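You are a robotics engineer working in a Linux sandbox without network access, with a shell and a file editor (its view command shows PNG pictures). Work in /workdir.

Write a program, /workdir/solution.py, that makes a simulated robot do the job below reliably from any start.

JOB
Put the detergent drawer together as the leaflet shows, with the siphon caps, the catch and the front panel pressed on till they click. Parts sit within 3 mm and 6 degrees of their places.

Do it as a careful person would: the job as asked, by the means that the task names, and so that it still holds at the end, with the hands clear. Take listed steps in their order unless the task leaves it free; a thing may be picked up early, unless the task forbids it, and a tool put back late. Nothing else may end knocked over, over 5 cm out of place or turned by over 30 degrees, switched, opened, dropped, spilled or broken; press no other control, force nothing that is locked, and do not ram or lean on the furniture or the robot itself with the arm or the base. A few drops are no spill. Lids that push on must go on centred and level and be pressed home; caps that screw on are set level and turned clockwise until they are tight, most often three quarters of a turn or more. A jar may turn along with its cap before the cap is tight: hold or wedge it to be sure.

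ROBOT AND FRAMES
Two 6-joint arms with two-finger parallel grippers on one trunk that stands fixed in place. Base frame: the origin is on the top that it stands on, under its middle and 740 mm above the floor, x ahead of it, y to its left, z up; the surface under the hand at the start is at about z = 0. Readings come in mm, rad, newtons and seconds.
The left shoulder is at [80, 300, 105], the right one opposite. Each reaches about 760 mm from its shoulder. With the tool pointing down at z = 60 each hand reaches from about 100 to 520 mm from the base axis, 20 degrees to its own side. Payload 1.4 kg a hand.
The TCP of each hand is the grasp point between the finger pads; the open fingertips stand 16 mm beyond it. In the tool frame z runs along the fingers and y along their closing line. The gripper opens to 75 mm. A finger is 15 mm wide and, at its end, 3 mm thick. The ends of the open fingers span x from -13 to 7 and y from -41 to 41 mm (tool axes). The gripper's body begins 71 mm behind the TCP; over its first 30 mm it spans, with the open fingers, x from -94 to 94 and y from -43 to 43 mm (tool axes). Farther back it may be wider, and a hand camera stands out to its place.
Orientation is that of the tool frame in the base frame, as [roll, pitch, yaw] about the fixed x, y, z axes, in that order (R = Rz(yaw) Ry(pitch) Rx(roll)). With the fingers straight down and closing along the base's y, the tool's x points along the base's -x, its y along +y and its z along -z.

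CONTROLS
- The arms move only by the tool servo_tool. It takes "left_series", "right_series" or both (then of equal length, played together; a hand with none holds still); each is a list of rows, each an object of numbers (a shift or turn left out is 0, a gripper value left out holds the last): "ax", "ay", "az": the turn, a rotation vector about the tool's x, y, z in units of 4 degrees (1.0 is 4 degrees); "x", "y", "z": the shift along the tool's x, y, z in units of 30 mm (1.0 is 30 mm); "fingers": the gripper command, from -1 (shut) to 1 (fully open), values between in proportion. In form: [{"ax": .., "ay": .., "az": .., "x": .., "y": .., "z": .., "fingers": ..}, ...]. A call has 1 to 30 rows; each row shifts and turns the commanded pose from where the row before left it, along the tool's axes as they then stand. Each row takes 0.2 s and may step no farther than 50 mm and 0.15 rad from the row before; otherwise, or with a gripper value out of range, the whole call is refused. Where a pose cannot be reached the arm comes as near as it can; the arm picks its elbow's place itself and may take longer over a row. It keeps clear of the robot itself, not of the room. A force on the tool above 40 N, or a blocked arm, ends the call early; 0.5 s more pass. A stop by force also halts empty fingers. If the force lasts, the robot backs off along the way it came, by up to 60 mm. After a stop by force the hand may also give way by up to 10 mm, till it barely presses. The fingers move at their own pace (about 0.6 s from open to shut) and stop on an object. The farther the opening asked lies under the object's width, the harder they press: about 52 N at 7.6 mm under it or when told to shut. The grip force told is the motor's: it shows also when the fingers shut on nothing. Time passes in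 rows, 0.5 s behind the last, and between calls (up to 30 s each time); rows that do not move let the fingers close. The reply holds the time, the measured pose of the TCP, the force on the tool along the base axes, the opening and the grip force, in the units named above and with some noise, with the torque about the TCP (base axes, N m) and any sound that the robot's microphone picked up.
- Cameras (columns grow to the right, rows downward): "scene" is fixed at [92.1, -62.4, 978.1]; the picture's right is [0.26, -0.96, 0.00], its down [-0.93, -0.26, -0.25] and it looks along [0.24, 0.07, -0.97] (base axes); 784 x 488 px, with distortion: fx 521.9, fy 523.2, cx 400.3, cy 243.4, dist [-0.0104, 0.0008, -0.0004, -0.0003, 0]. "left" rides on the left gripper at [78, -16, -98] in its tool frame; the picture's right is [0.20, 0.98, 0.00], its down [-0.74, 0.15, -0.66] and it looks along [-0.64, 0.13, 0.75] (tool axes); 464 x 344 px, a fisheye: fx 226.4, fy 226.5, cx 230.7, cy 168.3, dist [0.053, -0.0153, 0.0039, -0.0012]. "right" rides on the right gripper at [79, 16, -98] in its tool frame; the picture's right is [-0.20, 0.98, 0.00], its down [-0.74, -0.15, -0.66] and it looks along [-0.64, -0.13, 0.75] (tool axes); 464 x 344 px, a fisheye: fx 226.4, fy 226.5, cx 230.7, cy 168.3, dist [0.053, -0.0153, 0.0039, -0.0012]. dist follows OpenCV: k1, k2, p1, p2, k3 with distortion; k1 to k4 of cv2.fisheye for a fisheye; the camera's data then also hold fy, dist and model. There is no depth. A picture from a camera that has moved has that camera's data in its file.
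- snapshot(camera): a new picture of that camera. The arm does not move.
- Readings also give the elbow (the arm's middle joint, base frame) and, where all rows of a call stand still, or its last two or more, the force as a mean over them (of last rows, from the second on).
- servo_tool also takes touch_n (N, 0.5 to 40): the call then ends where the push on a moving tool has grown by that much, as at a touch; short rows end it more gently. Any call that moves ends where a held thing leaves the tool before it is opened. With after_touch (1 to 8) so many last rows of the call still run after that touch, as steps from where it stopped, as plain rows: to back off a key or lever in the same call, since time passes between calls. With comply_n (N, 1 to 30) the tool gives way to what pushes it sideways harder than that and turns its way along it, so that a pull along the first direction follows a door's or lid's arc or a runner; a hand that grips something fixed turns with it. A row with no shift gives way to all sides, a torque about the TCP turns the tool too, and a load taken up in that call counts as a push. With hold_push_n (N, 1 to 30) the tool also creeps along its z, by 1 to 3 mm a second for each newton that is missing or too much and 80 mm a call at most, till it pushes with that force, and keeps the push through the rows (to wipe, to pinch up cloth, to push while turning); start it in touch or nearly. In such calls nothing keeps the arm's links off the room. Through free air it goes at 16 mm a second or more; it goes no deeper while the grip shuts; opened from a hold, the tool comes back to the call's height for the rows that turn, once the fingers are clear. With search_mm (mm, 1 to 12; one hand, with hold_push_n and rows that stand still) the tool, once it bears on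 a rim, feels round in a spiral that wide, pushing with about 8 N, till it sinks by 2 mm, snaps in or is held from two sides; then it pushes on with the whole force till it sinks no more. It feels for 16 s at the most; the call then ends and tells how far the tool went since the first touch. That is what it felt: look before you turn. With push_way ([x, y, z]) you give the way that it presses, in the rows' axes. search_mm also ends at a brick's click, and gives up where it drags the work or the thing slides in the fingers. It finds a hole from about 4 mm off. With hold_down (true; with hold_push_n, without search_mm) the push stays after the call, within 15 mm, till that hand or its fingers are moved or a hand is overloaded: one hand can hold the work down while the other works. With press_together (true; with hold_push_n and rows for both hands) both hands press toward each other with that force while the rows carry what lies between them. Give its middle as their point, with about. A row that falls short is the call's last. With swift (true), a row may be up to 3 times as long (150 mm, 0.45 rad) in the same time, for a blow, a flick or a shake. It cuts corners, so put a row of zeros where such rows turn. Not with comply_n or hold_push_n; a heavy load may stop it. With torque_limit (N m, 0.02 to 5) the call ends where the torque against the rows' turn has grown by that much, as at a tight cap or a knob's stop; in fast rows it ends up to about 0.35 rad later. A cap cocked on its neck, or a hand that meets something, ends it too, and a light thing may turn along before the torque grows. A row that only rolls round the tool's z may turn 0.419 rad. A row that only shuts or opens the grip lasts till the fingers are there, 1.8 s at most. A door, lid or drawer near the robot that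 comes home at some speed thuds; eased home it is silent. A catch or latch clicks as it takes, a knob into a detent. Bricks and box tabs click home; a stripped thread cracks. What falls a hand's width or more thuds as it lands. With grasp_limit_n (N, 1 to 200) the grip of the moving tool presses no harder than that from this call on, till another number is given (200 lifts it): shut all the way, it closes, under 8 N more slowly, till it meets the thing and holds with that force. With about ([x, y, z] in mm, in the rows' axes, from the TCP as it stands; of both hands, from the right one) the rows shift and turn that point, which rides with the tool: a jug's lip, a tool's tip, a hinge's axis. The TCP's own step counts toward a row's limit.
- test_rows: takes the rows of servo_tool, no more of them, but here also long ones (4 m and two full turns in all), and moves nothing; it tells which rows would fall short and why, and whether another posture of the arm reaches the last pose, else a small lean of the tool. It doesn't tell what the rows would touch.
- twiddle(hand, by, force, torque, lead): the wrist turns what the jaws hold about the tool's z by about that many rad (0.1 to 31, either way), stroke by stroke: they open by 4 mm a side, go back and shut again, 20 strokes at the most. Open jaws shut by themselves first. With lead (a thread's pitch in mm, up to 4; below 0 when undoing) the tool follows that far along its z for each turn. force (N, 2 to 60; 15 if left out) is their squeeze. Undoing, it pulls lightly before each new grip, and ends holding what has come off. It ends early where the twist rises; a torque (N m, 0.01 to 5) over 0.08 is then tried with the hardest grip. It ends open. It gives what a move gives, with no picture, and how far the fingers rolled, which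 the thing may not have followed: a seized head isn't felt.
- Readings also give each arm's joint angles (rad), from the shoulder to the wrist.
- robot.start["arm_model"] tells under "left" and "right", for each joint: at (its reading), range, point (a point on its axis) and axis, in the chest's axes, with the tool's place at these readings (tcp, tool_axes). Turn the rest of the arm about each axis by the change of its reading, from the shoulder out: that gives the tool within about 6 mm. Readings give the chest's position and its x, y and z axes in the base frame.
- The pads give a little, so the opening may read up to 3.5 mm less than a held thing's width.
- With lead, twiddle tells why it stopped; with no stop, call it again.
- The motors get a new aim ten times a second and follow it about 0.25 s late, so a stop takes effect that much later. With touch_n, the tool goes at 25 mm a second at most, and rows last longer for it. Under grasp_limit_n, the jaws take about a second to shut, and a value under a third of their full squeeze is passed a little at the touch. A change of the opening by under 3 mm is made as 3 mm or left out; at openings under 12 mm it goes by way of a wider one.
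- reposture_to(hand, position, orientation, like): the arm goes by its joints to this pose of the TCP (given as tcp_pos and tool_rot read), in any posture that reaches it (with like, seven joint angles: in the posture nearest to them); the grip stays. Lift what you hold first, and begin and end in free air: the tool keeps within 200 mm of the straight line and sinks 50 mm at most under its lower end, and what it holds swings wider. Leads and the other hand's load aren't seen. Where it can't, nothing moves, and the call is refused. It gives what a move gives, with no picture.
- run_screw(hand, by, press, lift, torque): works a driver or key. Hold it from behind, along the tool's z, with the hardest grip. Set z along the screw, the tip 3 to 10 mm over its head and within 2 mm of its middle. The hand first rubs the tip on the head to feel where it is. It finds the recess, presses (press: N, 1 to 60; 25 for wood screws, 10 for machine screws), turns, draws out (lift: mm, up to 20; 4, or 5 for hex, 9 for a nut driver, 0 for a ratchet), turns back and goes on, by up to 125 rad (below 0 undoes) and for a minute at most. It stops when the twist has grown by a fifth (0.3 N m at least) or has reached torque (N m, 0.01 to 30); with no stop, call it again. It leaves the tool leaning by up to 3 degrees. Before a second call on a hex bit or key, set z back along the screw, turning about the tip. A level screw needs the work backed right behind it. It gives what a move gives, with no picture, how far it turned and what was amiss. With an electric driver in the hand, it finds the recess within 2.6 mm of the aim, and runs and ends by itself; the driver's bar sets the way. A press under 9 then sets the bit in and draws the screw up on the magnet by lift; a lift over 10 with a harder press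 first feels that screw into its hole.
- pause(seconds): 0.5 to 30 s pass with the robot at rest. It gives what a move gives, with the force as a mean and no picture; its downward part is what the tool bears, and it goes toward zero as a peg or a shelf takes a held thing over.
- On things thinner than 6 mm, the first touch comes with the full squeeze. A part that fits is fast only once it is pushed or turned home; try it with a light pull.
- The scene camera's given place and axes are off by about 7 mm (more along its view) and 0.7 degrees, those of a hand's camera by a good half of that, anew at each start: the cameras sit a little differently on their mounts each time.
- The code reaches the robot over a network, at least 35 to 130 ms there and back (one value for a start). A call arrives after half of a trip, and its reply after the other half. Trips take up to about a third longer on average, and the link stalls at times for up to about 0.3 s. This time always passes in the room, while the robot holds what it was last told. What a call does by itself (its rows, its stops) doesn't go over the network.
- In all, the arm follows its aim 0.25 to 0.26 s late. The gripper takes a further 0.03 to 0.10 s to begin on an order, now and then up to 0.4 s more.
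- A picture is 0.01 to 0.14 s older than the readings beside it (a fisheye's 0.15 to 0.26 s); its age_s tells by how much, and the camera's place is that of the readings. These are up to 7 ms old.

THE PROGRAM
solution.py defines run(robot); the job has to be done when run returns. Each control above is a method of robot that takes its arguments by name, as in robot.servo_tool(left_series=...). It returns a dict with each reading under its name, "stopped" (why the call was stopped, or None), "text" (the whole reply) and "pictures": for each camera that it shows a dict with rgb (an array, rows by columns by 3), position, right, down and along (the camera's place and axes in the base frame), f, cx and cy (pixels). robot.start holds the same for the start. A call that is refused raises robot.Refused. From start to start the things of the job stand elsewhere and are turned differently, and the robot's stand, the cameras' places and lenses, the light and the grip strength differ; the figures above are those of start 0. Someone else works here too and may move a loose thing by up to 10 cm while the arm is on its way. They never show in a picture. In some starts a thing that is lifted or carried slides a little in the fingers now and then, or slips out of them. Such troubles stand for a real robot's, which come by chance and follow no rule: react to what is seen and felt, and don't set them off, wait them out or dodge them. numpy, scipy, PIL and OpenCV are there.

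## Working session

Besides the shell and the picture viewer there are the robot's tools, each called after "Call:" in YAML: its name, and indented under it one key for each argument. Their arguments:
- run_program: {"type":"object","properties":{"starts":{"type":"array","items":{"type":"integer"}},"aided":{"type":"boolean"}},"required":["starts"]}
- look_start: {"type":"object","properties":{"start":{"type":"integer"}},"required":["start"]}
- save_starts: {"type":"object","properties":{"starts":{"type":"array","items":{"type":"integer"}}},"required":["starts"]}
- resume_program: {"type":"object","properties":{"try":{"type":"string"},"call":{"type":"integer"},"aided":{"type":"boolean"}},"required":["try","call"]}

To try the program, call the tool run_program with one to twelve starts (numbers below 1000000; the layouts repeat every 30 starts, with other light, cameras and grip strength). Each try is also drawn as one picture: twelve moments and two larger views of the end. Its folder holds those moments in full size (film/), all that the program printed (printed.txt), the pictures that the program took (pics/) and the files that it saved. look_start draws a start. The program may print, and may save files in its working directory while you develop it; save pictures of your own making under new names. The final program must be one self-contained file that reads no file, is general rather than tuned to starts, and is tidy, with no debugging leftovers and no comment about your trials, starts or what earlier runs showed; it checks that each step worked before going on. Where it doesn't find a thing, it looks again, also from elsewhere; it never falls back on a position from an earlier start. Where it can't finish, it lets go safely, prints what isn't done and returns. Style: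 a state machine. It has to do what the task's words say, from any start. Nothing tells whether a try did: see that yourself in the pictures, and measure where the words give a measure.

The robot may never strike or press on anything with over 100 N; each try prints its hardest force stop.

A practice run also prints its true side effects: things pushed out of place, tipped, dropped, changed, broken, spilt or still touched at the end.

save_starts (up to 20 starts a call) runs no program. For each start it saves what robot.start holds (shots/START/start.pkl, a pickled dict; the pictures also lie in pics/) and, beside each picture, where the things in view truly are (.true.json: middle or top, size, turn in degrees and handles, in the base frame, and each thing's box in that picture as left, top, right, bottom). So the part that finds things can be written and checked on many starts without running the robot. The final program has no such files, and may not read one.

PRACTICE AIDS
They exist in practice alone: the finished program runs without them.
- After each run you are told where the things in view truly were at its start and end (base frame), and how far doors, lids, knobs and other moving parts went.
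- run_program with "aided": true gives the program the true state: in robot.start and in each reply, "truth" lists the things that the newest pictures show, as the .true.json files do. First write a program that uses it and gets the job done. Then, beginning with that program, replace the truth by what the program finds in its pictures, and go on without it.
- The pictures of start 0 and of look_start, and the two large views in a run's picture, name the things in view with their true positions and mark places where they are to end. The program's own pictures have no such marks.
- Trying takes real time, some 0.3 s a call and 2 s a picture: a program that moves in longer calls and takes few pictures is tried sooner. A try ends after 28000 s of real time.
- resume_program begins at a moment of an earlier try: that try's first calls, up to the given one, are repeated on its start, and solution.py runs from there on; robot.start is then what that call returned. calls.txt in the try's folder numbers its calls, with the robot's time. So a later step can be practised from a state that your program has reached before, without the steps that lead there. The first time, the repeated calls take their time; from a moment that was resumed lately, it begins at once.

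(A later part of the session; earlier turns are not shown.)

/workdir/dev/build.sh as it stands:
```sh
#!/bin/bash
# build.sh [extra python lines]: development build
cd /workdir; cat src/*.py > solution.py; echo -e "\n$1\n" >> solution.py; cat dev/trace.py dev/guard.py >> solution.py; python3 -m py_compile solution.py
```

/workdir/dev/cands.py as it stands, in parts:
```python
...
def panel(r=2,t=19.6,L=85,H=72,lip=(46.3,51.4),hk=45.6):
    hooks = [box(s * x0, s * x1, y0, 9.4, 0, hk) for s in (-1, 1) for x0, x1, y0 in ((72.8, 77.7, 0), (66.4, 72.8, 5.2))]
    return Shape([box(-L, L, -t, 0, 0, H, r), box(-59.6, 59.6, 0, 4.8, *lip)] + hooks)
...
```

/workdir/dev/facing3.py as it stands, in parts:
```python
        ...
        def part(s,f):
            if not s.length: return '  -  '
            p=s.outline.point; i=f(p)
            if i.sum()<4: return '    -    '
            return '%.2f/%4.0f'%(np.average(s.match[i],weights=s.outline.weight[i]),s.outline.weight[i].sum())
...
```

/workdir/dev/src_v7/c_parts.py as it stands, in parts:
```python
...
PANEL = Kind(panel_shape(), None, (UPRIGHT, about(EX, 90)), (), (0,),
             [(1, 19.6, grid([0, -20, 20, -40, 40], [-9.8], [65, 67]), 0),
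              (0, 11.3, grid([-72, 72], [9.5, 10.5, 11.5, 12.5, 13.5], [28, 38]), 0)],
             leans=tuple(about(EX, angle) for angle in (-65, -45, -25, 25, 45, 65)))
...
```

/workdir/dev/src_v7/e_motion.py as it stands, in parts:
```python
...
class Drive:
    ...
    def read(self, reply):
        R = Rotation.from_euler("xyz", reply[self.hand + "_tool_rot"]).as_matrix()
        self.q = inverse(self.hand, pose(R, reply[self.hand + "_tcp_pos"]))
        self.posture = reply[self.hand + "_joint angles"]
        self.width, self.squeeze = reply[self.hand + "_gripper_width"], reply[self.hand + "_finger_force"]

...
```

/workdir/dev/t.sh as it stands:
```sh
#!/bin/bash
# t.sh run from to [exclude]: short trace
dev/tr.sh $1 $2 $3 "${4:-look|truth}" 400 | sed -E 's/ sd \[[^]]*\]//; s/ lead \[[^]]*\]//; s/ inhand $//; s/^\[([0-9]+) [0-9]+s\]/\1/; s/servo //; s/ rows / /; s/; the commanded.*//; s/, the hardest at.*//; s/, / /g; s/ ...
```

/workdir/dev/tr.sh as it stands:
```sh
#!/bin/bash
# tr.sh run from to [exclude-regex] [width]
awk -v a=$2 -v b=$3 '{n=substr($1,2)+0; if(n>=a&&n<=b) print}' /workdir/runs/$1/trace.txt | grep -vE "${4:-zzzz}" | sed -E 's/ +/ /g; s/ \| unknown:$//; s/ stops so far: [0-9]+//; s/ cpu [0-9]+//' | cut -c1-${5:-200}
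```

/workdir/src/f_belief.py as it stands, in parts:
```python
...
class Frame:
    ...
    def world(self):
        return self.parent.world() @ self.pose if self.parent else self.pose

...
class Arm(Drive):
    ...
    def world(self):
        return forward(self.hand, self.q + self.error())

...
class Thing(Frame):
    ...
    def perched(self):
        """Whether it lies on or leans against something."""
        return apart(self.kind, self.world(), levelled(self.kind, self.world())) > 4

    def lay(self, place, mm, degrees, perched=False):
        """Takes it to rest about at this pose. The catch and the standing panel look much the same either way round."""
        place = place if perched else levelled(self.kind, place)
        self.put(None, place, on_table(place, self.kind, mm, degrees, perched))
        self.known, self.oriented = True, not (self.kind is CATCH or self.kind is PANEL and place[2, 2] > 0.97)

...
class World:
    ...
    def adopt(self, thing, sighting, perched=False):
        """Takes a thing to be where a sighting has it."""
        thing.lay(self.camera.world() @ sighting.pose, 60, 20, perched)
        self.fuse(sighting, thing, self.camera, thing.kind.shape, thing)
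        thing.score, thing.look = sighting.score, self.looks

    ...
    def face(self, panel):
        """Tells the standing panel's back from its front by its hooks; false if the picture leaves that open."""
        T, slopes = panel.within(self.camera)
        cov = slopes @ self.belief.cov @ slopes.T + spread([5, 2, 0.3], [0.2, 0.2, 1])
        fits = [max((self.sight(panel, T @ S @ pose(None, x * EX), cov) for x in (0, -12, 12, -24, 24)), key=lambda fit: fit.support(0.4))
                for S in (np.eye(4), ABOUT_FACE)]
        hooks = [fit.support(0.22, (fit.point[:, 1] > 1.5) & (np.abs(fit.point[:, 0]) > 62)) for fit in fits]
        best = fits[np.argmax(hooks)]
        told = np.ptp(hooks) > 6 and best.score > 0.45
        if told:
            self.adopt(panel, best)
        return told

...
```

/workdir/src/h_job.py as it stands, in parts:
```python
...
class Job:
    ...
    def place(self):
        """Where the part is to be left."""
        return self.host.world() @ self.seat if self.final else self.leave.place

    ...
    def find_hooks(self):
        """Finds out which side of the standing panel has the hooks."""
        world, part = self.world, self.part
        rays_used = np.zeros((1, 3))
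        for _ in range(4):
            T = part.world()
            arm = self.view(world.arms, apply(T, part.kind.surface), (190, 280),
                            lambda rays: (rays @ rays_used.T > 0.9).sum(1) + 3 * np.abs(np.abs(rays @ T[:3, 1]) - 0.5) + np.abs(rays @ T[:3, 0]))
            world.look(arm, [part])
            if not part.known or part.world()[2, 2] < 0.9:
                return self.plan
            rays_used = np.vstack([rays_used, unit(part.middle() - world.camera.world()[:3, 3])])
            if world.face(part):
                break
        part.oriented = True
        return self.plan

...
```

View /workdir/view/a.png

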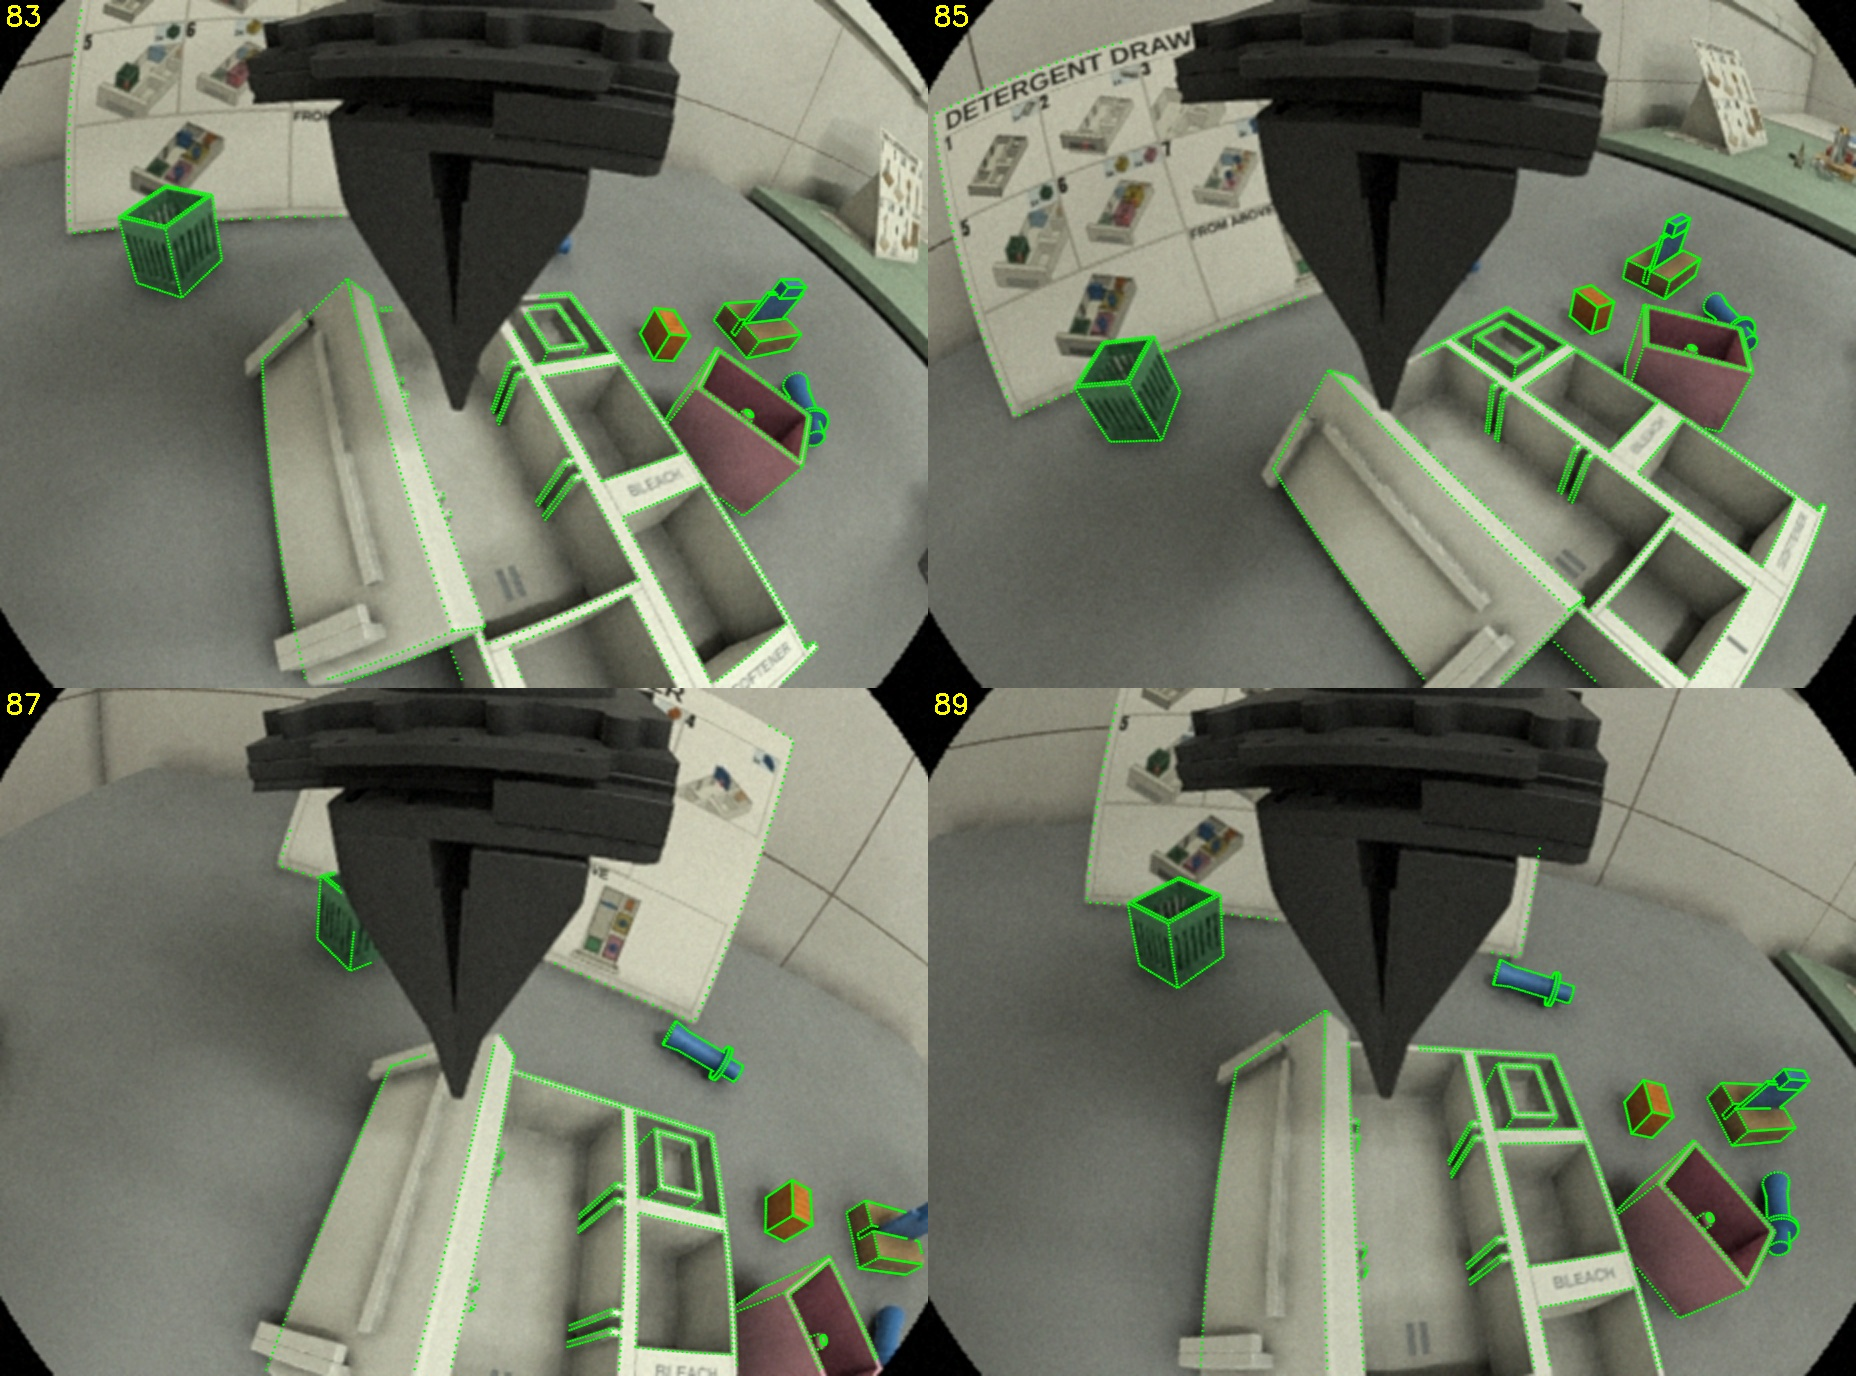

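```bash
cd /workdir; python3 - <<'E'
def sub(f,a,b,n=1):
    s=open(f).read(); assert s.count(a)>=1,(f,a); assert n!=1 or s.count(a)==1,(f,a,s.count(a)); open(f,'w').write(s.replace(a,b))
f='src/f_belief.py'; h='src/h_job.py'
sub(f,'self.kind is PANEL and place[2, 2] > 0.97)','self.kind is PANEL and place[2, 2] > 0.2)')
sub(f,'The catch and the standing panel look much the same either way round.','The catch, and the panel unless it lies flat, look much the same either way round.')
sub(f,"Tells the standing panel's back from its front","Tells the panel's back from its front")
sub(f,'self.adopt(panel, best)','self.adopt(panel, best, panel.perched())')
sub(h,'Finds out which side of the standing panel has the hooks.','Finds out which side of the panel has the hooks.')
sub(h,'''            if not part.known or part.world()[2, 2] < 0.9:
''','''            if not part.known or part.oriented:
''')
E
dev/build.sh "LIMIT=3000\nOVERLAYS=True\n_ALL=STEPS\nRESUME=('023_start176',79,'search')\ndef resumed(J):\n    J.steps=J.steps[:1]\n    return J.search"
```

```text
(no output)
```

Call:
resume_program:
  try: "023_start176"
  call: 79
  aided: true

```text
start 176: the program ran to its end; ended at 447 s after 142 calls; force stops 0; side effects: none; picture: runs/026_start176/film.png
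truly, at the start (base frame, mm): detergent drawer middle [247.0, 81.0, 23.0], turned -89.0 degrees; softener cup middle [254.0, -50.0, 28.0], turned 120.0 degrees; bleach cup middle [243.0, 465.0, 28.0], turned -148.0 degrees; tablet basket middle [482.0, 272.0, 28.0], turned 149.0 degrees; liquid gate middle [348.0, -210.0, 37.0], turned -90.0 degrees; siphon cap middle [255.0, -168.0, 14.0], turned -37.0 degrees; siphon cap middle [482.0, -18.0, 14.0], turned 69.0 degrees; release catch middle [352.0, -74.0, 14.0], turned -103.0 degrees; drawer front panel middle [335.0, 287.0, 15.0], turned 32.0 degrees; detergent drawer leaflet middle [642.0, 179.0, 133.0], turned -93.0 degrees
truly, at the end (base frame, mm): detergent drawer middle [253.0, 77.0, 23.0], turned -89.0 degrees; softener cup middle [254.0, -50.0, 28.0], turned 120.0 degrees; bleach cup middle [243.0, 465.0, 28.0], turned -148.0 degrees; tablet basket middle [482.0, 272.0, 28.0], turned 149.0 degrees; siphon cap middle [482.0, -18.0, 14.0], turned 69.0 degrees; release catch middle [352.0, -74.0, 14.0], turned -103.0 degrees; drawer front panel middle [128.0, 75.0, 36.0], turned -89.0 degrees
[79 0s] search panel cpu 0
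halted: left arm: stopped in row 7 (left hand): the held thing left the tool; the commanded pose is now the measured one
[105 211s] recover panel cpu 17
[105 211s] lose panel cpu 17
[106 212s] search panel cpu 17
halted: left arm: stopped in row 8 (left hand): the held thing left the tool; the commanded pose is now the measured one
[150 298s] recover panel cpu 34
[150 298s] lose panel cpu 34
[151 300s] search panel cpu 34
[218 435s] finish panel cpu 60
[220 447s] plans/taps panel:8/3
```

```bash
cd /workdir; grep -vE "off |glide|truth|  look|servo" runs/026_start176/trace.txt | sed -E 's/ cpu [0-9]+//; s/^\[([0-9]+) [0-9]+s\]/\1/' | cut -c1-110 | paste -sd'|' | cut -c1-4000; dev/t.sh 026_start176 102 106; dev/t.sh 026_start176 147 151
```

```text
79 search panel|83 plan panel|83 find_hooks panel|85   face True panel(21 -5 -1 t44/45 y-1/1)|85 plan panel|85 plan panel left w 11 pad [72. 12. 28.] -1 -45 [306. 172.  35.] [416. 364.   0.]|85 reach panel|87 straddle panel|95   sink to 0.3 got 0.5|97   sink to 39.9 got 47.3|102   sink to 0.7 got 0.6|103 grip panel|105 recover panel|105 start_over panel|105 lose panel|106 search panel|110 plan panel|110 plan panel left w 11 pad [72. 10. 28.] +15 +15 [316. 184.  14.] [340. 204.  20.]|110 reach panel|112 straddle panel|116   sink to 0.3 got -0.4|117 grip panel|119 carry panel|123 set_down panel|129   sink to -2.0 got 0.8|129 release panel|133 plan panel|133 plan panel left w 11 pad [72. 12. 28.] +45 -45 [338. 241.  14.] [416. 364.   0.]|133 reach panel|136 straddle panel|142   sink to 0.3 got 0.9|144   sink to 20.0 got 24.5|147   sink to 0.3 got 0.2|148 grip panel|150 recover panel|150 start_over panel|150 lose panel|151 search panel|155 plan panel|155 plan panel left w 11 pad [-72.  12.  28.] +45 -45 [338. 244.  14.] [376. 364.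   0.]|155 reach panel|157 straddle panel|161   sink to 0.3 got -0.9|162 grip panel|164 carry panel|168 set_down panel|174   sink to -2.0 got -0.3|174 release panel|179 plan panel|179 find_hooks panel|181   face True panel(27 -9 -0 t0/0 y44/45)|181 plan panel|181 plan panel left w 20 pad [  0. -10.  65.] -15 -15 [383. 364.  36.] final|181 reach panel|183 straddle panel|187   sink to 0.3 got -0.6|188 grip panel|190 carry panel|193 watch panel|196 hook panel|211 lower panel|212   sink to -3.0 got 0.1|212 press panel|213 release panel|218 check panel|218 checked panel taps 3 [ 1.4   0.65 -1.3   0.76 -1.48 -1.01] sd [0.7  0.6  0.72 0.58 0.45 0.3 ] click accept|218 accept panel|218 next_step panel|218 finish panel|220 plans/taps panel:8/3
102 l 10 [355.2 212.6 43.4] F [0.5 0.7 2.9] w 20.4 0.0 
102 glide short by [0.2 1.8 0.1]
102 sink to 0.7 got 0.6
103 off 2.12 [-1.19 -1.67 -0.02] [0.16 0.49 0.2 ]
103 grip panel
104 l 2 [355.6 212.5 43.2] F [1.1 1.1 3.7] w 11.1 40.6 
105 l 13 [355.9 212.4 105.4] F [0.9 -1.1 -1.0] w 3.0 0.0 stopped in row 7 (left hand): the held thing left the tool
105 recover panel
105 start_over panel
105 lose panel
106 l 5 [356.0 212.6 108.7] F [-2.3 0.0 -3.6] w 3.0 0.0 
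106 search panel
147 l 5 [255.4 233.7 47.6] F [0.3 0.8 2.4] w 21.0 0.1 
147 glide short by [-0.2 0.3 0.1]
147 sink to 0.3 got 0.2
148 off 0.77 [-0.4 -0.6 0.45] [-0.08 0.41 -0.1 ]
148 grip panel
149 l 2 [255.4 233.7 47.1] F [1.2 3.4 3.1] w 11.4 36.9 
150 l 13 [256.8 234.5 116.8] F [0.0 0.0 0.1] w 3.9 0.0 stopped in row 8 (left hand): the held thing left the tool
150 recover panel
150 start_over panel
150 lose panel
151 l 6 [258.3 235.2 131.1] F [-0.9 -0.1 -3.6] w 3.9 0.0 
151 search panel
```

```bash
cd /workdir; dev/build.sh "LIMIT=5400\nOVERLAYS=True"; cd dev; python3 smoke.py 0 2>&1 | tail -1; python3 surv.py 2>&1 | cut -c1-160 | tail -70; df -h /workdir | tail -1
```

```text
[196 0s] plans/taps panel:3/3 catch:1/0 gate:1/0 basket:1/0 bleach:1/0 softener:1/0 first:1/0 second:2/0
145 12s drawer ****** panel *****- gate ***-** |
156 15s drawer ****** panel *-**-* gate ****-* |
157 14s drawer *****- panel ..**-* gate ****-- | softener cup:14 ****** gate:16 ****-- second cap:14 ****--
158 16s drawer ***-** panel .***** gate *-*--* |
159 19s drawer .****- panel .***** gate .....* | gate:7 .....* first cap:5 .....* second cap:? ......
160 22s drawer .***** panel ...*-* gate ..*--* | panel:1 ...*-* gate:2 ..*--*
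161 15s drawer ****** panel ****-* gate ***--* |
162 16s drawer ****** panel *-**-* gate ****-- |
163 14s drawer ****** panel ****** gate ***--* |
164 15s drawer *****- panel **-*-* gate ....** | gate:2 ....** first cap:1 ....** second cap:? ......
165 19s drawer ****** panel *-.*-* gate ****-* | panel:2 *-.*-*
166 16s drawer ****** panel *-**-* gate .****- |
167 11s drawer ****** panel **-*-* gate ***-** |
/dev/vda        252G   11G   71G  14% /
```

Call:
run_program:
  starts: [180,181,182,183,184,185,186,187,188,189,190,191]
  aided: true

```text
start 180: the program ran to its end; ended at 804 s after 439 calls; force stops 0; side effects: none; picture: runs/027_start180/film.png
truly, at the start (base frame, mm): detergent drawer middle [278.0, 41.0, 23.0], turned -73.0 degrees; softener cup middle [57.0, -114.0, 28.0], turned -145.0 degrees; bleach cup middle [472.0, -24.0, 28.0], turned -19.0 degrees; tablet basket middle [310.0, 374.0, 28.0], turned 64.0 degrees; liquid gate middle [348.0, -260.0, 37.0], turned -90.0 degrees; siphon cap middle [241.0, -213.0, 34.0], turned -108.0 degrees; siphon cap middle [347.0, -171.0, 14.0], turned -56.0 degrees; release catch middle [316.0, -101.0, 14.0], turned -91.0 degrees; drawer front panel middle [234.0, 243.0, 15.0], turned 159.0 degrees; detergent drawer leaflet middle [654.0, 38.0, 133.0], turned -93.0 degrees
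truly, at the end (base frame, mm): detergent drawer middle [281.0, 45.0, 23.0], turned -73.0 degrees; softener cup middle [232.0, -8.0, 32.0], turned -73.0 degrees; bleach cup middle [317.0, 17.0, 32.0], turned -73.0 degrees; tablet basket middle [199.0, 51.0, 32.0], turned -73.0 degrees; liquid gate middle [335.0, 92.0, 35.0], turned -74.0 degrees; siphon cap middle [317.0, 17.0, 43.0], turned 156.0 degrees; siphon cap middle [232.0, -8.0, 43.0], turned 172.0 degrees; release catch middle [379.0, 36.0, 48.0], turned -73.0 degrees; drawer front panel middle [160.0, 8.0, 36.0], turned -73.0 degrees
[436 793s] finish second cap cpu 81
[438 804s] plans/taps panel:4/3 catch:2/0 gate:1/0 basket:1/0 bleach:1/0 softener:1/0 first:2/0 second:3/0

start 181: the program ran to its end; ended at 759 s after 421 calls; force stops 0; side effects: none; picture: runs/027_start181/film.png
truly, at the start (base frame, mm): detergent drawer middle [372.0, 3.0, 23.0], turned -93.0 degrees; softener cup middle [132.0, -94.0, 28.0], turned 139.0 degrees; bleach cup middle [442.0, 161.0, 28.0], turned -57.0 degrees; tablet basket middle [549.0, 34.0, 28.0], turned 9.0 degrees; liquid gate middle [398.0, -310.0, 37.0], turned -90.0 degrees; siphon cap middle [333.0, -229.0, 14.0], turned 23.0 degrees; siphon cap middle [541.0, -116.0, 14.0], turned 125.0 degrees; release catch middle [335.0, -110.0, 14.0], turned -61.0 degrees; drawer front panel middle [304.0, 233.0, 15.0], turned 94.0 degrees; detergent drawer leaflet middle [708.0, 37.0, 133.0], turned -88.0 degrees
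truly, at the end (base frame, mm): detergent drawer middle [379.0, -1.0, 23.0], turned -93.0 degrees; softener cup middle [315.0, -33.0, 32.0], turned 87.0 degrees; bleach cup middle [404.0, -38.0, 32.0], turned -93.0 degrees; tablet basket middle [305.0, 33.0, 32.0], turned -93.0 degrees; liquid gate middle [446.0, 26.0, 35.0], turned 87.0 degrees; siphon cap middle [404.0, -38.0, 43.0], turned 114.0 degrees; siphon cap middle [315.0, -33.0, 43.0], turned -119.0 degrees; release catch middle [469.0, -42.0, 48.0], turned -93.0 degrees; drawer front panel middle [254.0, 6.0, 36.0], turned -93.0 degrees
[418 748s] finish second cap cpu 83
[420 759s] plans/taps panel:3/3 catch:1/0 gate:1/0 basket:1/0 bleach:1/1 softener:1/0 first:2/0 second:3/1

start 182: the program ran to its end; ended at 754 s after 421 calls; force stops 0; side effects: none; picture: runs/027_start182/film.png
truly, at the start (base frame, mm): detergent drawer middle [342.0, 124.0, 23.0], turned -90.0 degrees; softener cup middle [526.0, 73.0, 28.0], turned -152.0 degrees; bleach cup middle [358.0, 366.0, 28.0], turned -31.0 degrees; tablet basket middle [486.0, 383.0, 28.0], turned 35.0 degrees; liquid gate middle [398.0, -160.0, 37.0], turned -90.0 degrees; siphon cap middle [205.0, -109.0, 14.0], turned -62.0 degrees; siphon cap middle [434.0, -57.0, 14.0], turned 10.0 degrees; release catch middle [424.0, 6.0, 10.0], turned 12.0 degrees; drawer front panel middle [224.0, 270.0, 15.0], turned -2.0 degrees; detergent drawer leaflet middle [696.0, 153.0, 133.0], turned -92.0 degrees
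truly, at the end (base frame, mm): detergent drawer middle [344.0, 129.0, 23.0], turned -91.0 degrees; softener cup middle [283.0, 93.0, 32.0], turned -91.0 degrees; bleach cup middle [370.0, 92.0, 32.0], turned -91.0 degrees; tablet basket middle [268.0, 159.0, 32.0], turned 89.0 degrees; liquid gate middle [410.0, 157.0, 35.0], turned -91.0 degrees; siphon cap middle [283.0, 93.0, 43.0], turned -156.0 degrees; siphon cap middle [370.0, 92.0, 43.0], turned -153.0 degrees; release catch middle [436.0, 91.0, 48.0], turned 90.0 degrees; drawer front panel middle [219.0, 131.0, 36.0], turned -91.0 degrees
[315 570s] inspect first cap cpu 64
[417 740s] finish second cap cpu 80
[420 754s] plans/taps panel:3/3 catch:2/0 gate:1/0 basket:1/0 bleach:1/0 softener:1/0 first:3/2 second:2/0

start 183: the program ran to its end; ended at 785 s after 439 calls; force stops 0; side effects: none; picture: runs/027_start183/film.png
truly, at the start (base frame, mm): detergent drawer middle [310.0, 14.0, 23.0], turned -71.0 degrees; softener cup middle [300.0, -149.0, 28.0], turned 117.0 degrees; bleach cup middle [341.0, 259.0, 28.0], turned -72.0 degrees; tablet basket middle [531.0, 207.0, 28.0], turned -55.0 degrees; liquid gate middle [398.0, -310.0, 37.0], turned -90.0 degrees; siphon cap middle [160.0, -153.0, 14.0], turned -93.0 degrees; siphon cap middle [529.0, -91.0, 14.0], turned 30.0 degrees; release catch middle [527.0, -4.0, 14.0], turned -83.0 degrees; drawer front panel middle [246.0, 224.0, 15.0], turned 92.0 degrees; detergent drawer leaflet middle [712.0, -42.0, 133.0], turned -90.0 degrees
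truly, at the end (base frame, mm): detergent drawer middle [314.0, 15.0, 23.0], turned -71.0 degrees; softener cup middle [268.0, -39.0, 32.0], turned 109.0 degrees; bleach cup middle [350.0, -10.0, 32.0], turned -71.0 degrees; tablet basket middle [232.0, 19.0, 32.0], turned -71.0 degrees; liquid gate middle [365.0, 64.0, 35.0], turned 109.0 degrees; siphon cap middle [268.0, -39.0, 43.0], turned 77.0 degrees; siphon cap middle [350.0, -10.0, 43.0], turned -69.0 degrees; release catch middle [413.0, 10.0, 48.0], turned -71.0 degrees; drawer front panel middle [195.0, -25.0, 36.0], turned -71.0 degrees
[435 770s] finish second cap cpu 77
[438 785s] plans/taps panel:3/7 catch:1/0 gate:1/1 basket:1/0 bleach:1/0 softener:1/0 first:2/0 second:2/0

start 184: the program ran to its end; ended at 824 s after 459 calls; force stops 0; side effects: none; picture: runs/027_start184/film.png
truly, at the start (base frame, mm): detergent drawer middle [347.0, 60.0, 23.0], turned -98.0 degrees; softener cup middle [161.0, -123.0, 28.0], turned -139.0 degrees; bleach cup middle [464.0, 238.0, 28.0], turned -18.0 degrees; tablet basket middle [556.0, 384.0, 28.0], turned -63.0 degrees; liquid gate middle [398.0, -210.0, 37.0], turned -90.0 degrees; siphon cap middle [323.0, -177.0, 14.0], turned -158.0 degrees; siphon cap middle [463.0, -141.0, 34.0], turned -79.0 degrees; release catch middle [510.0, -20.0, 10.0], turned -162.0 degrees; drawer front panel middle [266.0, 211.0, 15.0], turned 6.0 degrees; detergent drawer leaflet middle [670.0, 53.0, 133.0], turned -83.0 degrees
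truly, at the end (base frame, mm): detergent drawer middle [354.0, 56.0, 23.0], turned -97.0 degrees; softener cup middle [289.0, 26.0, 32.0], turned 83.0 degrees; bleach cup middle [377.0, 16.0, 32.0], turned -97.0 degrees; tablet basket middle [282.0, 94.0, 32.0], turned -97.0 degrees; liquid gate middle [423.0, 77.0, 35.0], turned -97.0 degrees; siphon cap middle [377.0, 16.0, 43.0], turned -140.0 degrees; siphon cap middle [289.0, 26.0, 43.0], turned -38.0 degrees; release catch middle [441.0, 9.0, 48.0], turned -97.0 degrees; drawer front panel middle [230.0, 71.0, 36.0], turned -97.0 degrees
halted: right arm: stopped in row 3 (right hand): the arm was blocked; the commanded pose is now the measured one
[154 308s] recover catch cpu 35
[160 317s] push catch cpu 39
[455 810s] finish second cap cpu 76
[458 824s] plans/taps panel:3/3 catch:2/0 gate:1/1 basket:1/0 bleach:1/0 softener:2/0 first:2/0 second:1/0

start 185: the program ran to its end; ended at 703 s after 358 calls; force stops 0; side effects: none; picture: runs/027_start185/film.png
truly, at the start (base frame, mm): detergent drawer middle [282.0, 110.0, 23.0], turned -90.0 degrees; softener cup middle [127.0, -23.0, 28.0], turned -55.0 degrees; bleach cup middle [338.0, 489.0, 28.0], turned 89.0 degrees; tablet basket middle [423.0, 389.0, 28.0], turned -176.0 degrees; liquid gate middle [348.0, -210.0, 37.0], turned -90.0 degrees; siphon cap middle [159.0, -104.0, 34.0], turned -115.0 degrees; siphon cap middle [276.0, -112.0, 34.0], turned -58.0 degrees; release catch middle [332.0, -90.0, 14.0], turned -70.0 degrees; drawer front panel middle [321.0, 316.0, 15.0], turned 75.0 degrees; detergent drawer leaflet middle [588.0, 32.0, 133.0], turned -85.0 degrees
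truly, at the end (base frame, mm): detergent drawer middle [287.0, 109.0, 23.0], turned -89.0 degrees; softener cup middle [226.0, 72.0, 32.0], turned 91.0 degrees; bleach cup middle [314.0, 73.0, 32.0], turned -89.0 degrees; tablet basket middle [210.0, 137.0, 32.0], turned -89.0 degrees; liquid gate middle [352.0, 139.0, 35.0], turned -89.0 degrees; siphon cap middle [226.0, 72.0, 43.0], turned 59.0 degrees; siphon cap middle [314.0, 73.0, 43.0], turned 106.0 degrees; release catch middle [379.0, 73.0, 48.0], turned 89.0 degrees; drawer front panel middle [161.0, 107.0, 36.0], turned -89.0 degrees
[354 688s] finish second cap cpu 113
[357 703s] plans/taps panel:7/3 catch:1/0 gate:1/0 basket:1/0 bleach:1/0 softener:1/0 first:1/0 second:1/0

start 186: the program ran to its end; ended at 641 s after 347 calls; force stops 2, the hardest at 40 N; side effects: none; picture: runs/027_start186/film.png
truly, at the start (base frame, mm): detergent drawer middle [330.0, 193.0, 23.0], turned -99.0 degrees; softener cup middle [543.0, -14.0, 28.0], turned -118.0 degrees; bleach cup middle [393.0, 356.0, 28.0], turned -177.0 degrees; tablet basket middle [546.0, 416.0, 28.0], turned 98.0 degrees; liquid gate middle [398.0, -110.0, 37.0], turned -90.0 degrees; siphon cap middle [272.0, 34.0, 34.0], turned -69.0 degrees; siphon cap middle [541.0, 114.0, 14.0], turned -121.0 degrees; release catch middle [384.0, 28.0, 14.0], turned -99.0 degrees; drawer front panel middle [296.0, 456.0, 36.0], turned -103.0 degrees; detergent drawer leaflet middle [710.0, 165.0, 133.0], turned -91.0 degrees
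truly, at the end (base frame, mm): detergent drawer middle [335.0, 191.0, 23.0], turned -99.0 degrees; softener cup middle [269.0, 164.0, 32.0], turned -99.0 degrees; bleach cup middle [356.0, 150.0, 32.0], turned 81.0 degrees; tablet basket middle [264.0, 231.0, 32.0], turned 81.0 degrees; liquid gate middle [403.0, 210.0, 35.0], turned -98.0 degrees; siphon cap middle [356.0, 150.0, 43.0], turned 120.0 degrees; siphon cap middle [269.0, 164.0, 43.0], turned -150.0 degrees; release catch middle [420.0, 141.0, 48.0], turned -100.0 degrees; drawer front panel middle [211.0, 210.0, 36.0], turned -99.0 degrees
halted: left arm: stopped in row 3 (left hand): the force on the tool passed its limit at 40 N (the readings are from after the stop); the commanded pose is now the measured one
[127 261s] recover basket cpu 46
halted: left arm: stopped in row 2 (left hand): the force on the tool passed its limit at 40 N (the readings are from after the stop); the commanded pose is now the measured one
[128 262s] recover basket cpu 46
[129 265s] inspect basket cpu 46
[342 625s] finish second cap cpu 96
[346 641s] plans/taps panel:1/3 catch:1/0 gate:1/0 basket:2/0 bleach:1/0 softener:1/0 first:1/1 second:2/0

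start 187: the program ran to its end; ended at 736 s after 403 calls; force stops 0; side effects: none; picture: runs/027_start187/film.png
truly, at the start (base frame, mm): detergent drawer middle [338.0, 124.0, 23.0], turned -115.0 degrees; softener cup middle [529.0, -113.0, 28.0], turned -17.0 degrees; bleach cup middle [483.0, 324.0, 28.0], turned 125.0 degrees; tablet basket middle [388.0, 293.0, 28.0], turned -85.0 degrees; liquid gate middle [398.0, -210.0, 37.0], turned -90.0 degrees; siphon cap middle [333.0, -92.0, 34.0], turned -82.0 degrees; siphon cap middle [457.0, -117.0, 34.0], turned -82.0 degrees; release catch middle [402.0, -60.0, 10.0], turned -46.0 degrees; drawer front panel middle [219.0, 373.0, 15.0], turned -30.0 degrees; detergent drawer leaflet middle [689.0, 29.0, 133.0], turned -89.0 degrees
truly, at the end (base frame, mm): detergent drawer middle [344.0, 120.0, 23.0], turned -116.0 degrees; softener cup middle [272.0, 114.0, 32.0], turned 64.0 degrees; bleach cup middle [351.0, 76.0, 32.0], turned 64.0 degrees; tablet basket middle [287.0, 180.0, 32.0], turned 65.0 degrees; liquid gate middle [415.0, 119.0, 35.0], turned -116.0 degrees; siphon cap middle [351.0, 76.0, 43.0], turned -66.0 degrees; siphon cap middle [272.0, 114.0, 43.0], turned 176.0 degrees; release catch middle [411.0, 48.0, 48.0], turned -116.0 degrees; drawer front panel middle [230.0, 175.0, 36.0], turned -116.0 degrees
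[399 722s] finish second cap cpu 76
[402 736s] plans/taps panel:3/3 catch:3/0 gate:1/0 basket:1/0 bleach:1/0 softener:1/0 first:1/0 second:1/0

start 188: the program ran to its end; ended at 1040 s after 544 calls; force stops 0; side effects: none; picture: runs/027_start188/film.png
truly, at the start (base frame, mm): detergent drawer middle [357.0, -302.0, 23.0], turned -101.0 degrees; softener cup middle [140.0, -440.0, 28.0], turned 176.0 degrees; bleach cup middle [347.0, -146.0, 28.0], turned -99.0 degrees; tablet basket middle [546.0, -98.0, 28.0], turned -49.0 degrees; liquid gate middle [398.0, -610.0, 37.0], turned -90.0 degrees; siphon cap middle [201.0, -534.0, 14.0], turned -88.0 degrees; siphon cap middle [473.0, -448.0, 34.0], turned -80.0 degrees; drawer front panel middle [197.0, -90.0, 15.0], turned 135.0 degrees
truly, at the end (base frame, mm): detergent drawer middle [385.0, -310.0, 23.0], turned -101.0 degrees; softener cup middle [318.0, -335.0, 32.0], turned -101.0 degrees; bleach cup middle [405.0, -351.0, 32.0], turned 79.0 degrees; tablet basket middle [315.0, -267.0, 32.0], turned 79.0 degrees; liquid gate middle [454.0, -293.0, 35.0], turned 79.0 degrees; siphon cap middle [318.0, -335.0, 43.0], turned -128.0 degrees; siphon cap middle [405.0, -351.0, 43.0], turned 159.0 degrees; release catch middle [468.0, -363.0, 48.0], turned 79.0 degrees; drawer front panel middle [228.0, -275.0, 36.0], turned 78.0 degrees
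[22 73s] search panel cpu 26
[50 141s] search panel cpu 40
[114 284s] checked panel taps 3 [ -1.97 -16.15   5.92  -1.07   5.78   3.59] sd [1.2  0.99 0.89 0.8  0.39 0.39]  plan
[178 390s] checked panel taps 3 [  5.72 -10.04   7.33   5.29  -2.66  -0.67] sd [0.67 0.78 0.66 0.76 0.34 0.34]  plan
[236 492s] checked panel taps 3 [  3.94  15.2  -29.99  -4.12   7.32   0.13] sd [1.71 1.19 1.06 1.05 0.44 0.38]  plan
[239 502s] inspect panel cpu 81
[241 507s] inspect panel cpu 82
[245 517s] inspect panel cpu 83
[249 525s] inspect panel cpu 84
[251 528s] inspect panel cpu 85
[253 533s] inspect panel cpu 86
[255 537s] give_up panel cpu 86
[540 1025s] finish second cap cpu 119
not done: panel
[543 1040s] plans/taps catch:1/0 gate:1/0 basket:1/0 bleach:1/0 softener:1/0 first:1/0 second:2/0

start 189: the program ran to its end; ended at 662 s after 369 calls; force stops 0; side effects: none; picture: runs/027_start189/film.png
truly, at the start (base frame, mm): detergent drawer middle [315.0, -23.0, 23.0], turned -91.0 degrees; softener cup middle [516.0, 41.0, 28.0], turned -145.0 degrees; bleach cup middle [373.0, 253.0, 28.0], turned -85.0 degrees; tablet basket middle [149.0, 182.0, 28.0], turned -45.0 degrees; liquid gate middle [398.0, -310.0, 37.0], turned -90.0 degrees; siphon cap middle [194.0, -182.0, 34.0], turned -96.0 degrees; siphon cap middle [352.0, -228.0, 34.0], turned -67.0 degrees; release catch middle [263.0, -130.0, 14.0], turned -70.0 degrees; drawer front panel middle [362.0, 145.0, 15.0], turned 170.0 degrees; detergent drawer leaflet middle [707.0, 22.0, 133.0], turned -90.0 degrees
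truly, at the end (base frame, mm): detergent drawer middle [318.0, -20.0, 23.0], turned -91.0 degrees; softener cup middle [257.0, -55.0, 32.0], turned -91.0 degrees; bleach cup middle [344.0, -56.0, 32.0], turned -91.0 degrees; tablet basket middle [243.0, 11.0, 32.0], turned -91.0 degrees; liquid gate middle [384.0, 8.0, 35.0], turned 89.0 degrees; siphon cap middle [257.0, -55.0, 43.0], turned -65.0 degrees; siphon cap middle [344.0, -56.0, 43.0], turned -52.0 degrees; release catch middle [410.0, -57.0, 48.0], turned -90.0 degrees; drawer front panel middle [193.0, -18.0, 36.0], turned -91.0 degrees
[70 147s]   NO ROUTE right
[365 647s] finish second cap cpu 92
[368 662s] plans/taps panel:3/3 catch:1/0 gate:1/0 basket:1/0 bleach:1/0 softener:1/1 first:1/0 second:1/1

start 190: the program ran to its end; ended at 842 s after 460 calls; force stops 0; side effects: none; picture: runs/027_start190/film.png
truly, at the start (base frame, mm): detergent drawer middle [266.0, 41.0, 23.0], turned -83.0 degrees; softener cup middle [329.0, -123.0, 28.0], turned 47.0 degrees; bleach cup middle [496.0, 89.0, 28.0], turned -63.0 degrees; tablet basket middle [434.0, 263.0, 28.0], turned 104.0 degrees; liquid gate middle [398.0, -310.0, 37.0], turned -90.0 degrees; siphon cap middle [217.0, -228.0, 34.0], turned -112.0 degrees; siphon cap middle [438.0, -221.0, 14.0], turned -134.0 degrees; release catch middle [452.0, -52.0, 10.0], turned 35.0 degrees; drawer front panel middle [298.0, 280.0, 36.0], turned -67.0 degrees; detergent drawer leaflet middle [669.0, -64.0, 133.0], turned -85.0 degrees
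truly, at the end (base frame, mm): detergent drawer middle [270.0, 38.0, 23.0], turned -83.0 degrees; softener cup middle [213.0, -6.0, 32.0], turned 97.0 degrees; bleach cup middle [300.0, 5.0, 32.0], turned -83.0 degrees; tablet basket middle [190.0, 57.0, 32.0], turned 97.0 degrees; liquid gate middle [331.0, 76.0, 35.0], turned 97.0 degrees; siphon cap middle [213.0, -6.0, 43.0], turned 94.0 degrees; siphon cap middle [300.0, 5.0, 43.0], turned 132.0 degrees; release catch middle [365.0, 13.0, 48.0], turned -82.0 degrees; drawer front panel middle [145.0, 22.0, 36.0], turned -83.0 degrees
[20 72s] search panel cpu 29
[47 142s]   NO ROUTE right
[457 831s] finish second cap cpu 97
[459 842s] plans/taps panel:4/3 catch:4/0 gate:1/0 basket:1/0 bleach:1/1 softener:1/0 first:3/0 second:1/0

start 191: the program ran to its end; ended at 619 s after 356 calls; force stops 0; side effects: none; picture: runs/027_start191/film.png
truly, at the start (base frame, mm): detergent drawer middle [362.0, 6.0, 23.0], turned -88.0 degrees; softener cup middle [535.0, -203.0, 28.0], turned 155.0 degrees; bleach cup middle [509.0, 238.0, 28.0], turned -153.0 degrees; tablet basket middle [416.0, 146.0, 28.0], turned -27.0 degrees; liquid gate middle [398.0, -310.0, 37.0], turned -90.0 degrees; siphon cap middle [315.0, -287.0, 34.0], turned -127.0 degrees; siphon cap middle [487.0, -109.0, 34.0], turned -95.0 degrees; release catch middle [432.0, -162.0, 14.0], turned -83.0 degrees; drawer front panel middle [266.0, 251.0, 15.0], turned 64.0 degrees; detergent drawer leaflet middle [700.0, 22.0, 133.0], turned -89.0 degrees
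truly, at the end (base frame, mm): detergent drawer middle [370.0, 3.0, 23.0], turned -88.0 degrees; softener cup middle [310.0, -35.0, 32.0], turned 92.0 degrees; bleach cup middle [398.0, -33.0, 32.0], turned -87.0 degrees; tablet basket middle [292.0, 30.0, 32.0], turned -87.0 degrees; liquid gate middle [434.0, 36.0, 35.0], turned -88.0 degrees; siphon cap middle [310.0, -35.0, 43.0], turned -95.0 degrees; siphon cap middle [398.0, -33.0, 43.0], turned 143.0 degrees; release catch middle [464.0, -29.0, 48.0], turned -88.0 degrees; drawer front panel middle [245.0, -2.0, 36.0], turned -88.0 degrees
[136 252s] push catch cpu 32
[353 608s] finish second cap cpu 60
[355 619s] plans/taps panel:3/3 catch:1/0 gate:1/0 basket:1/0 bleach:1/0 softener:1/0 first:1/0 second:1/0
```

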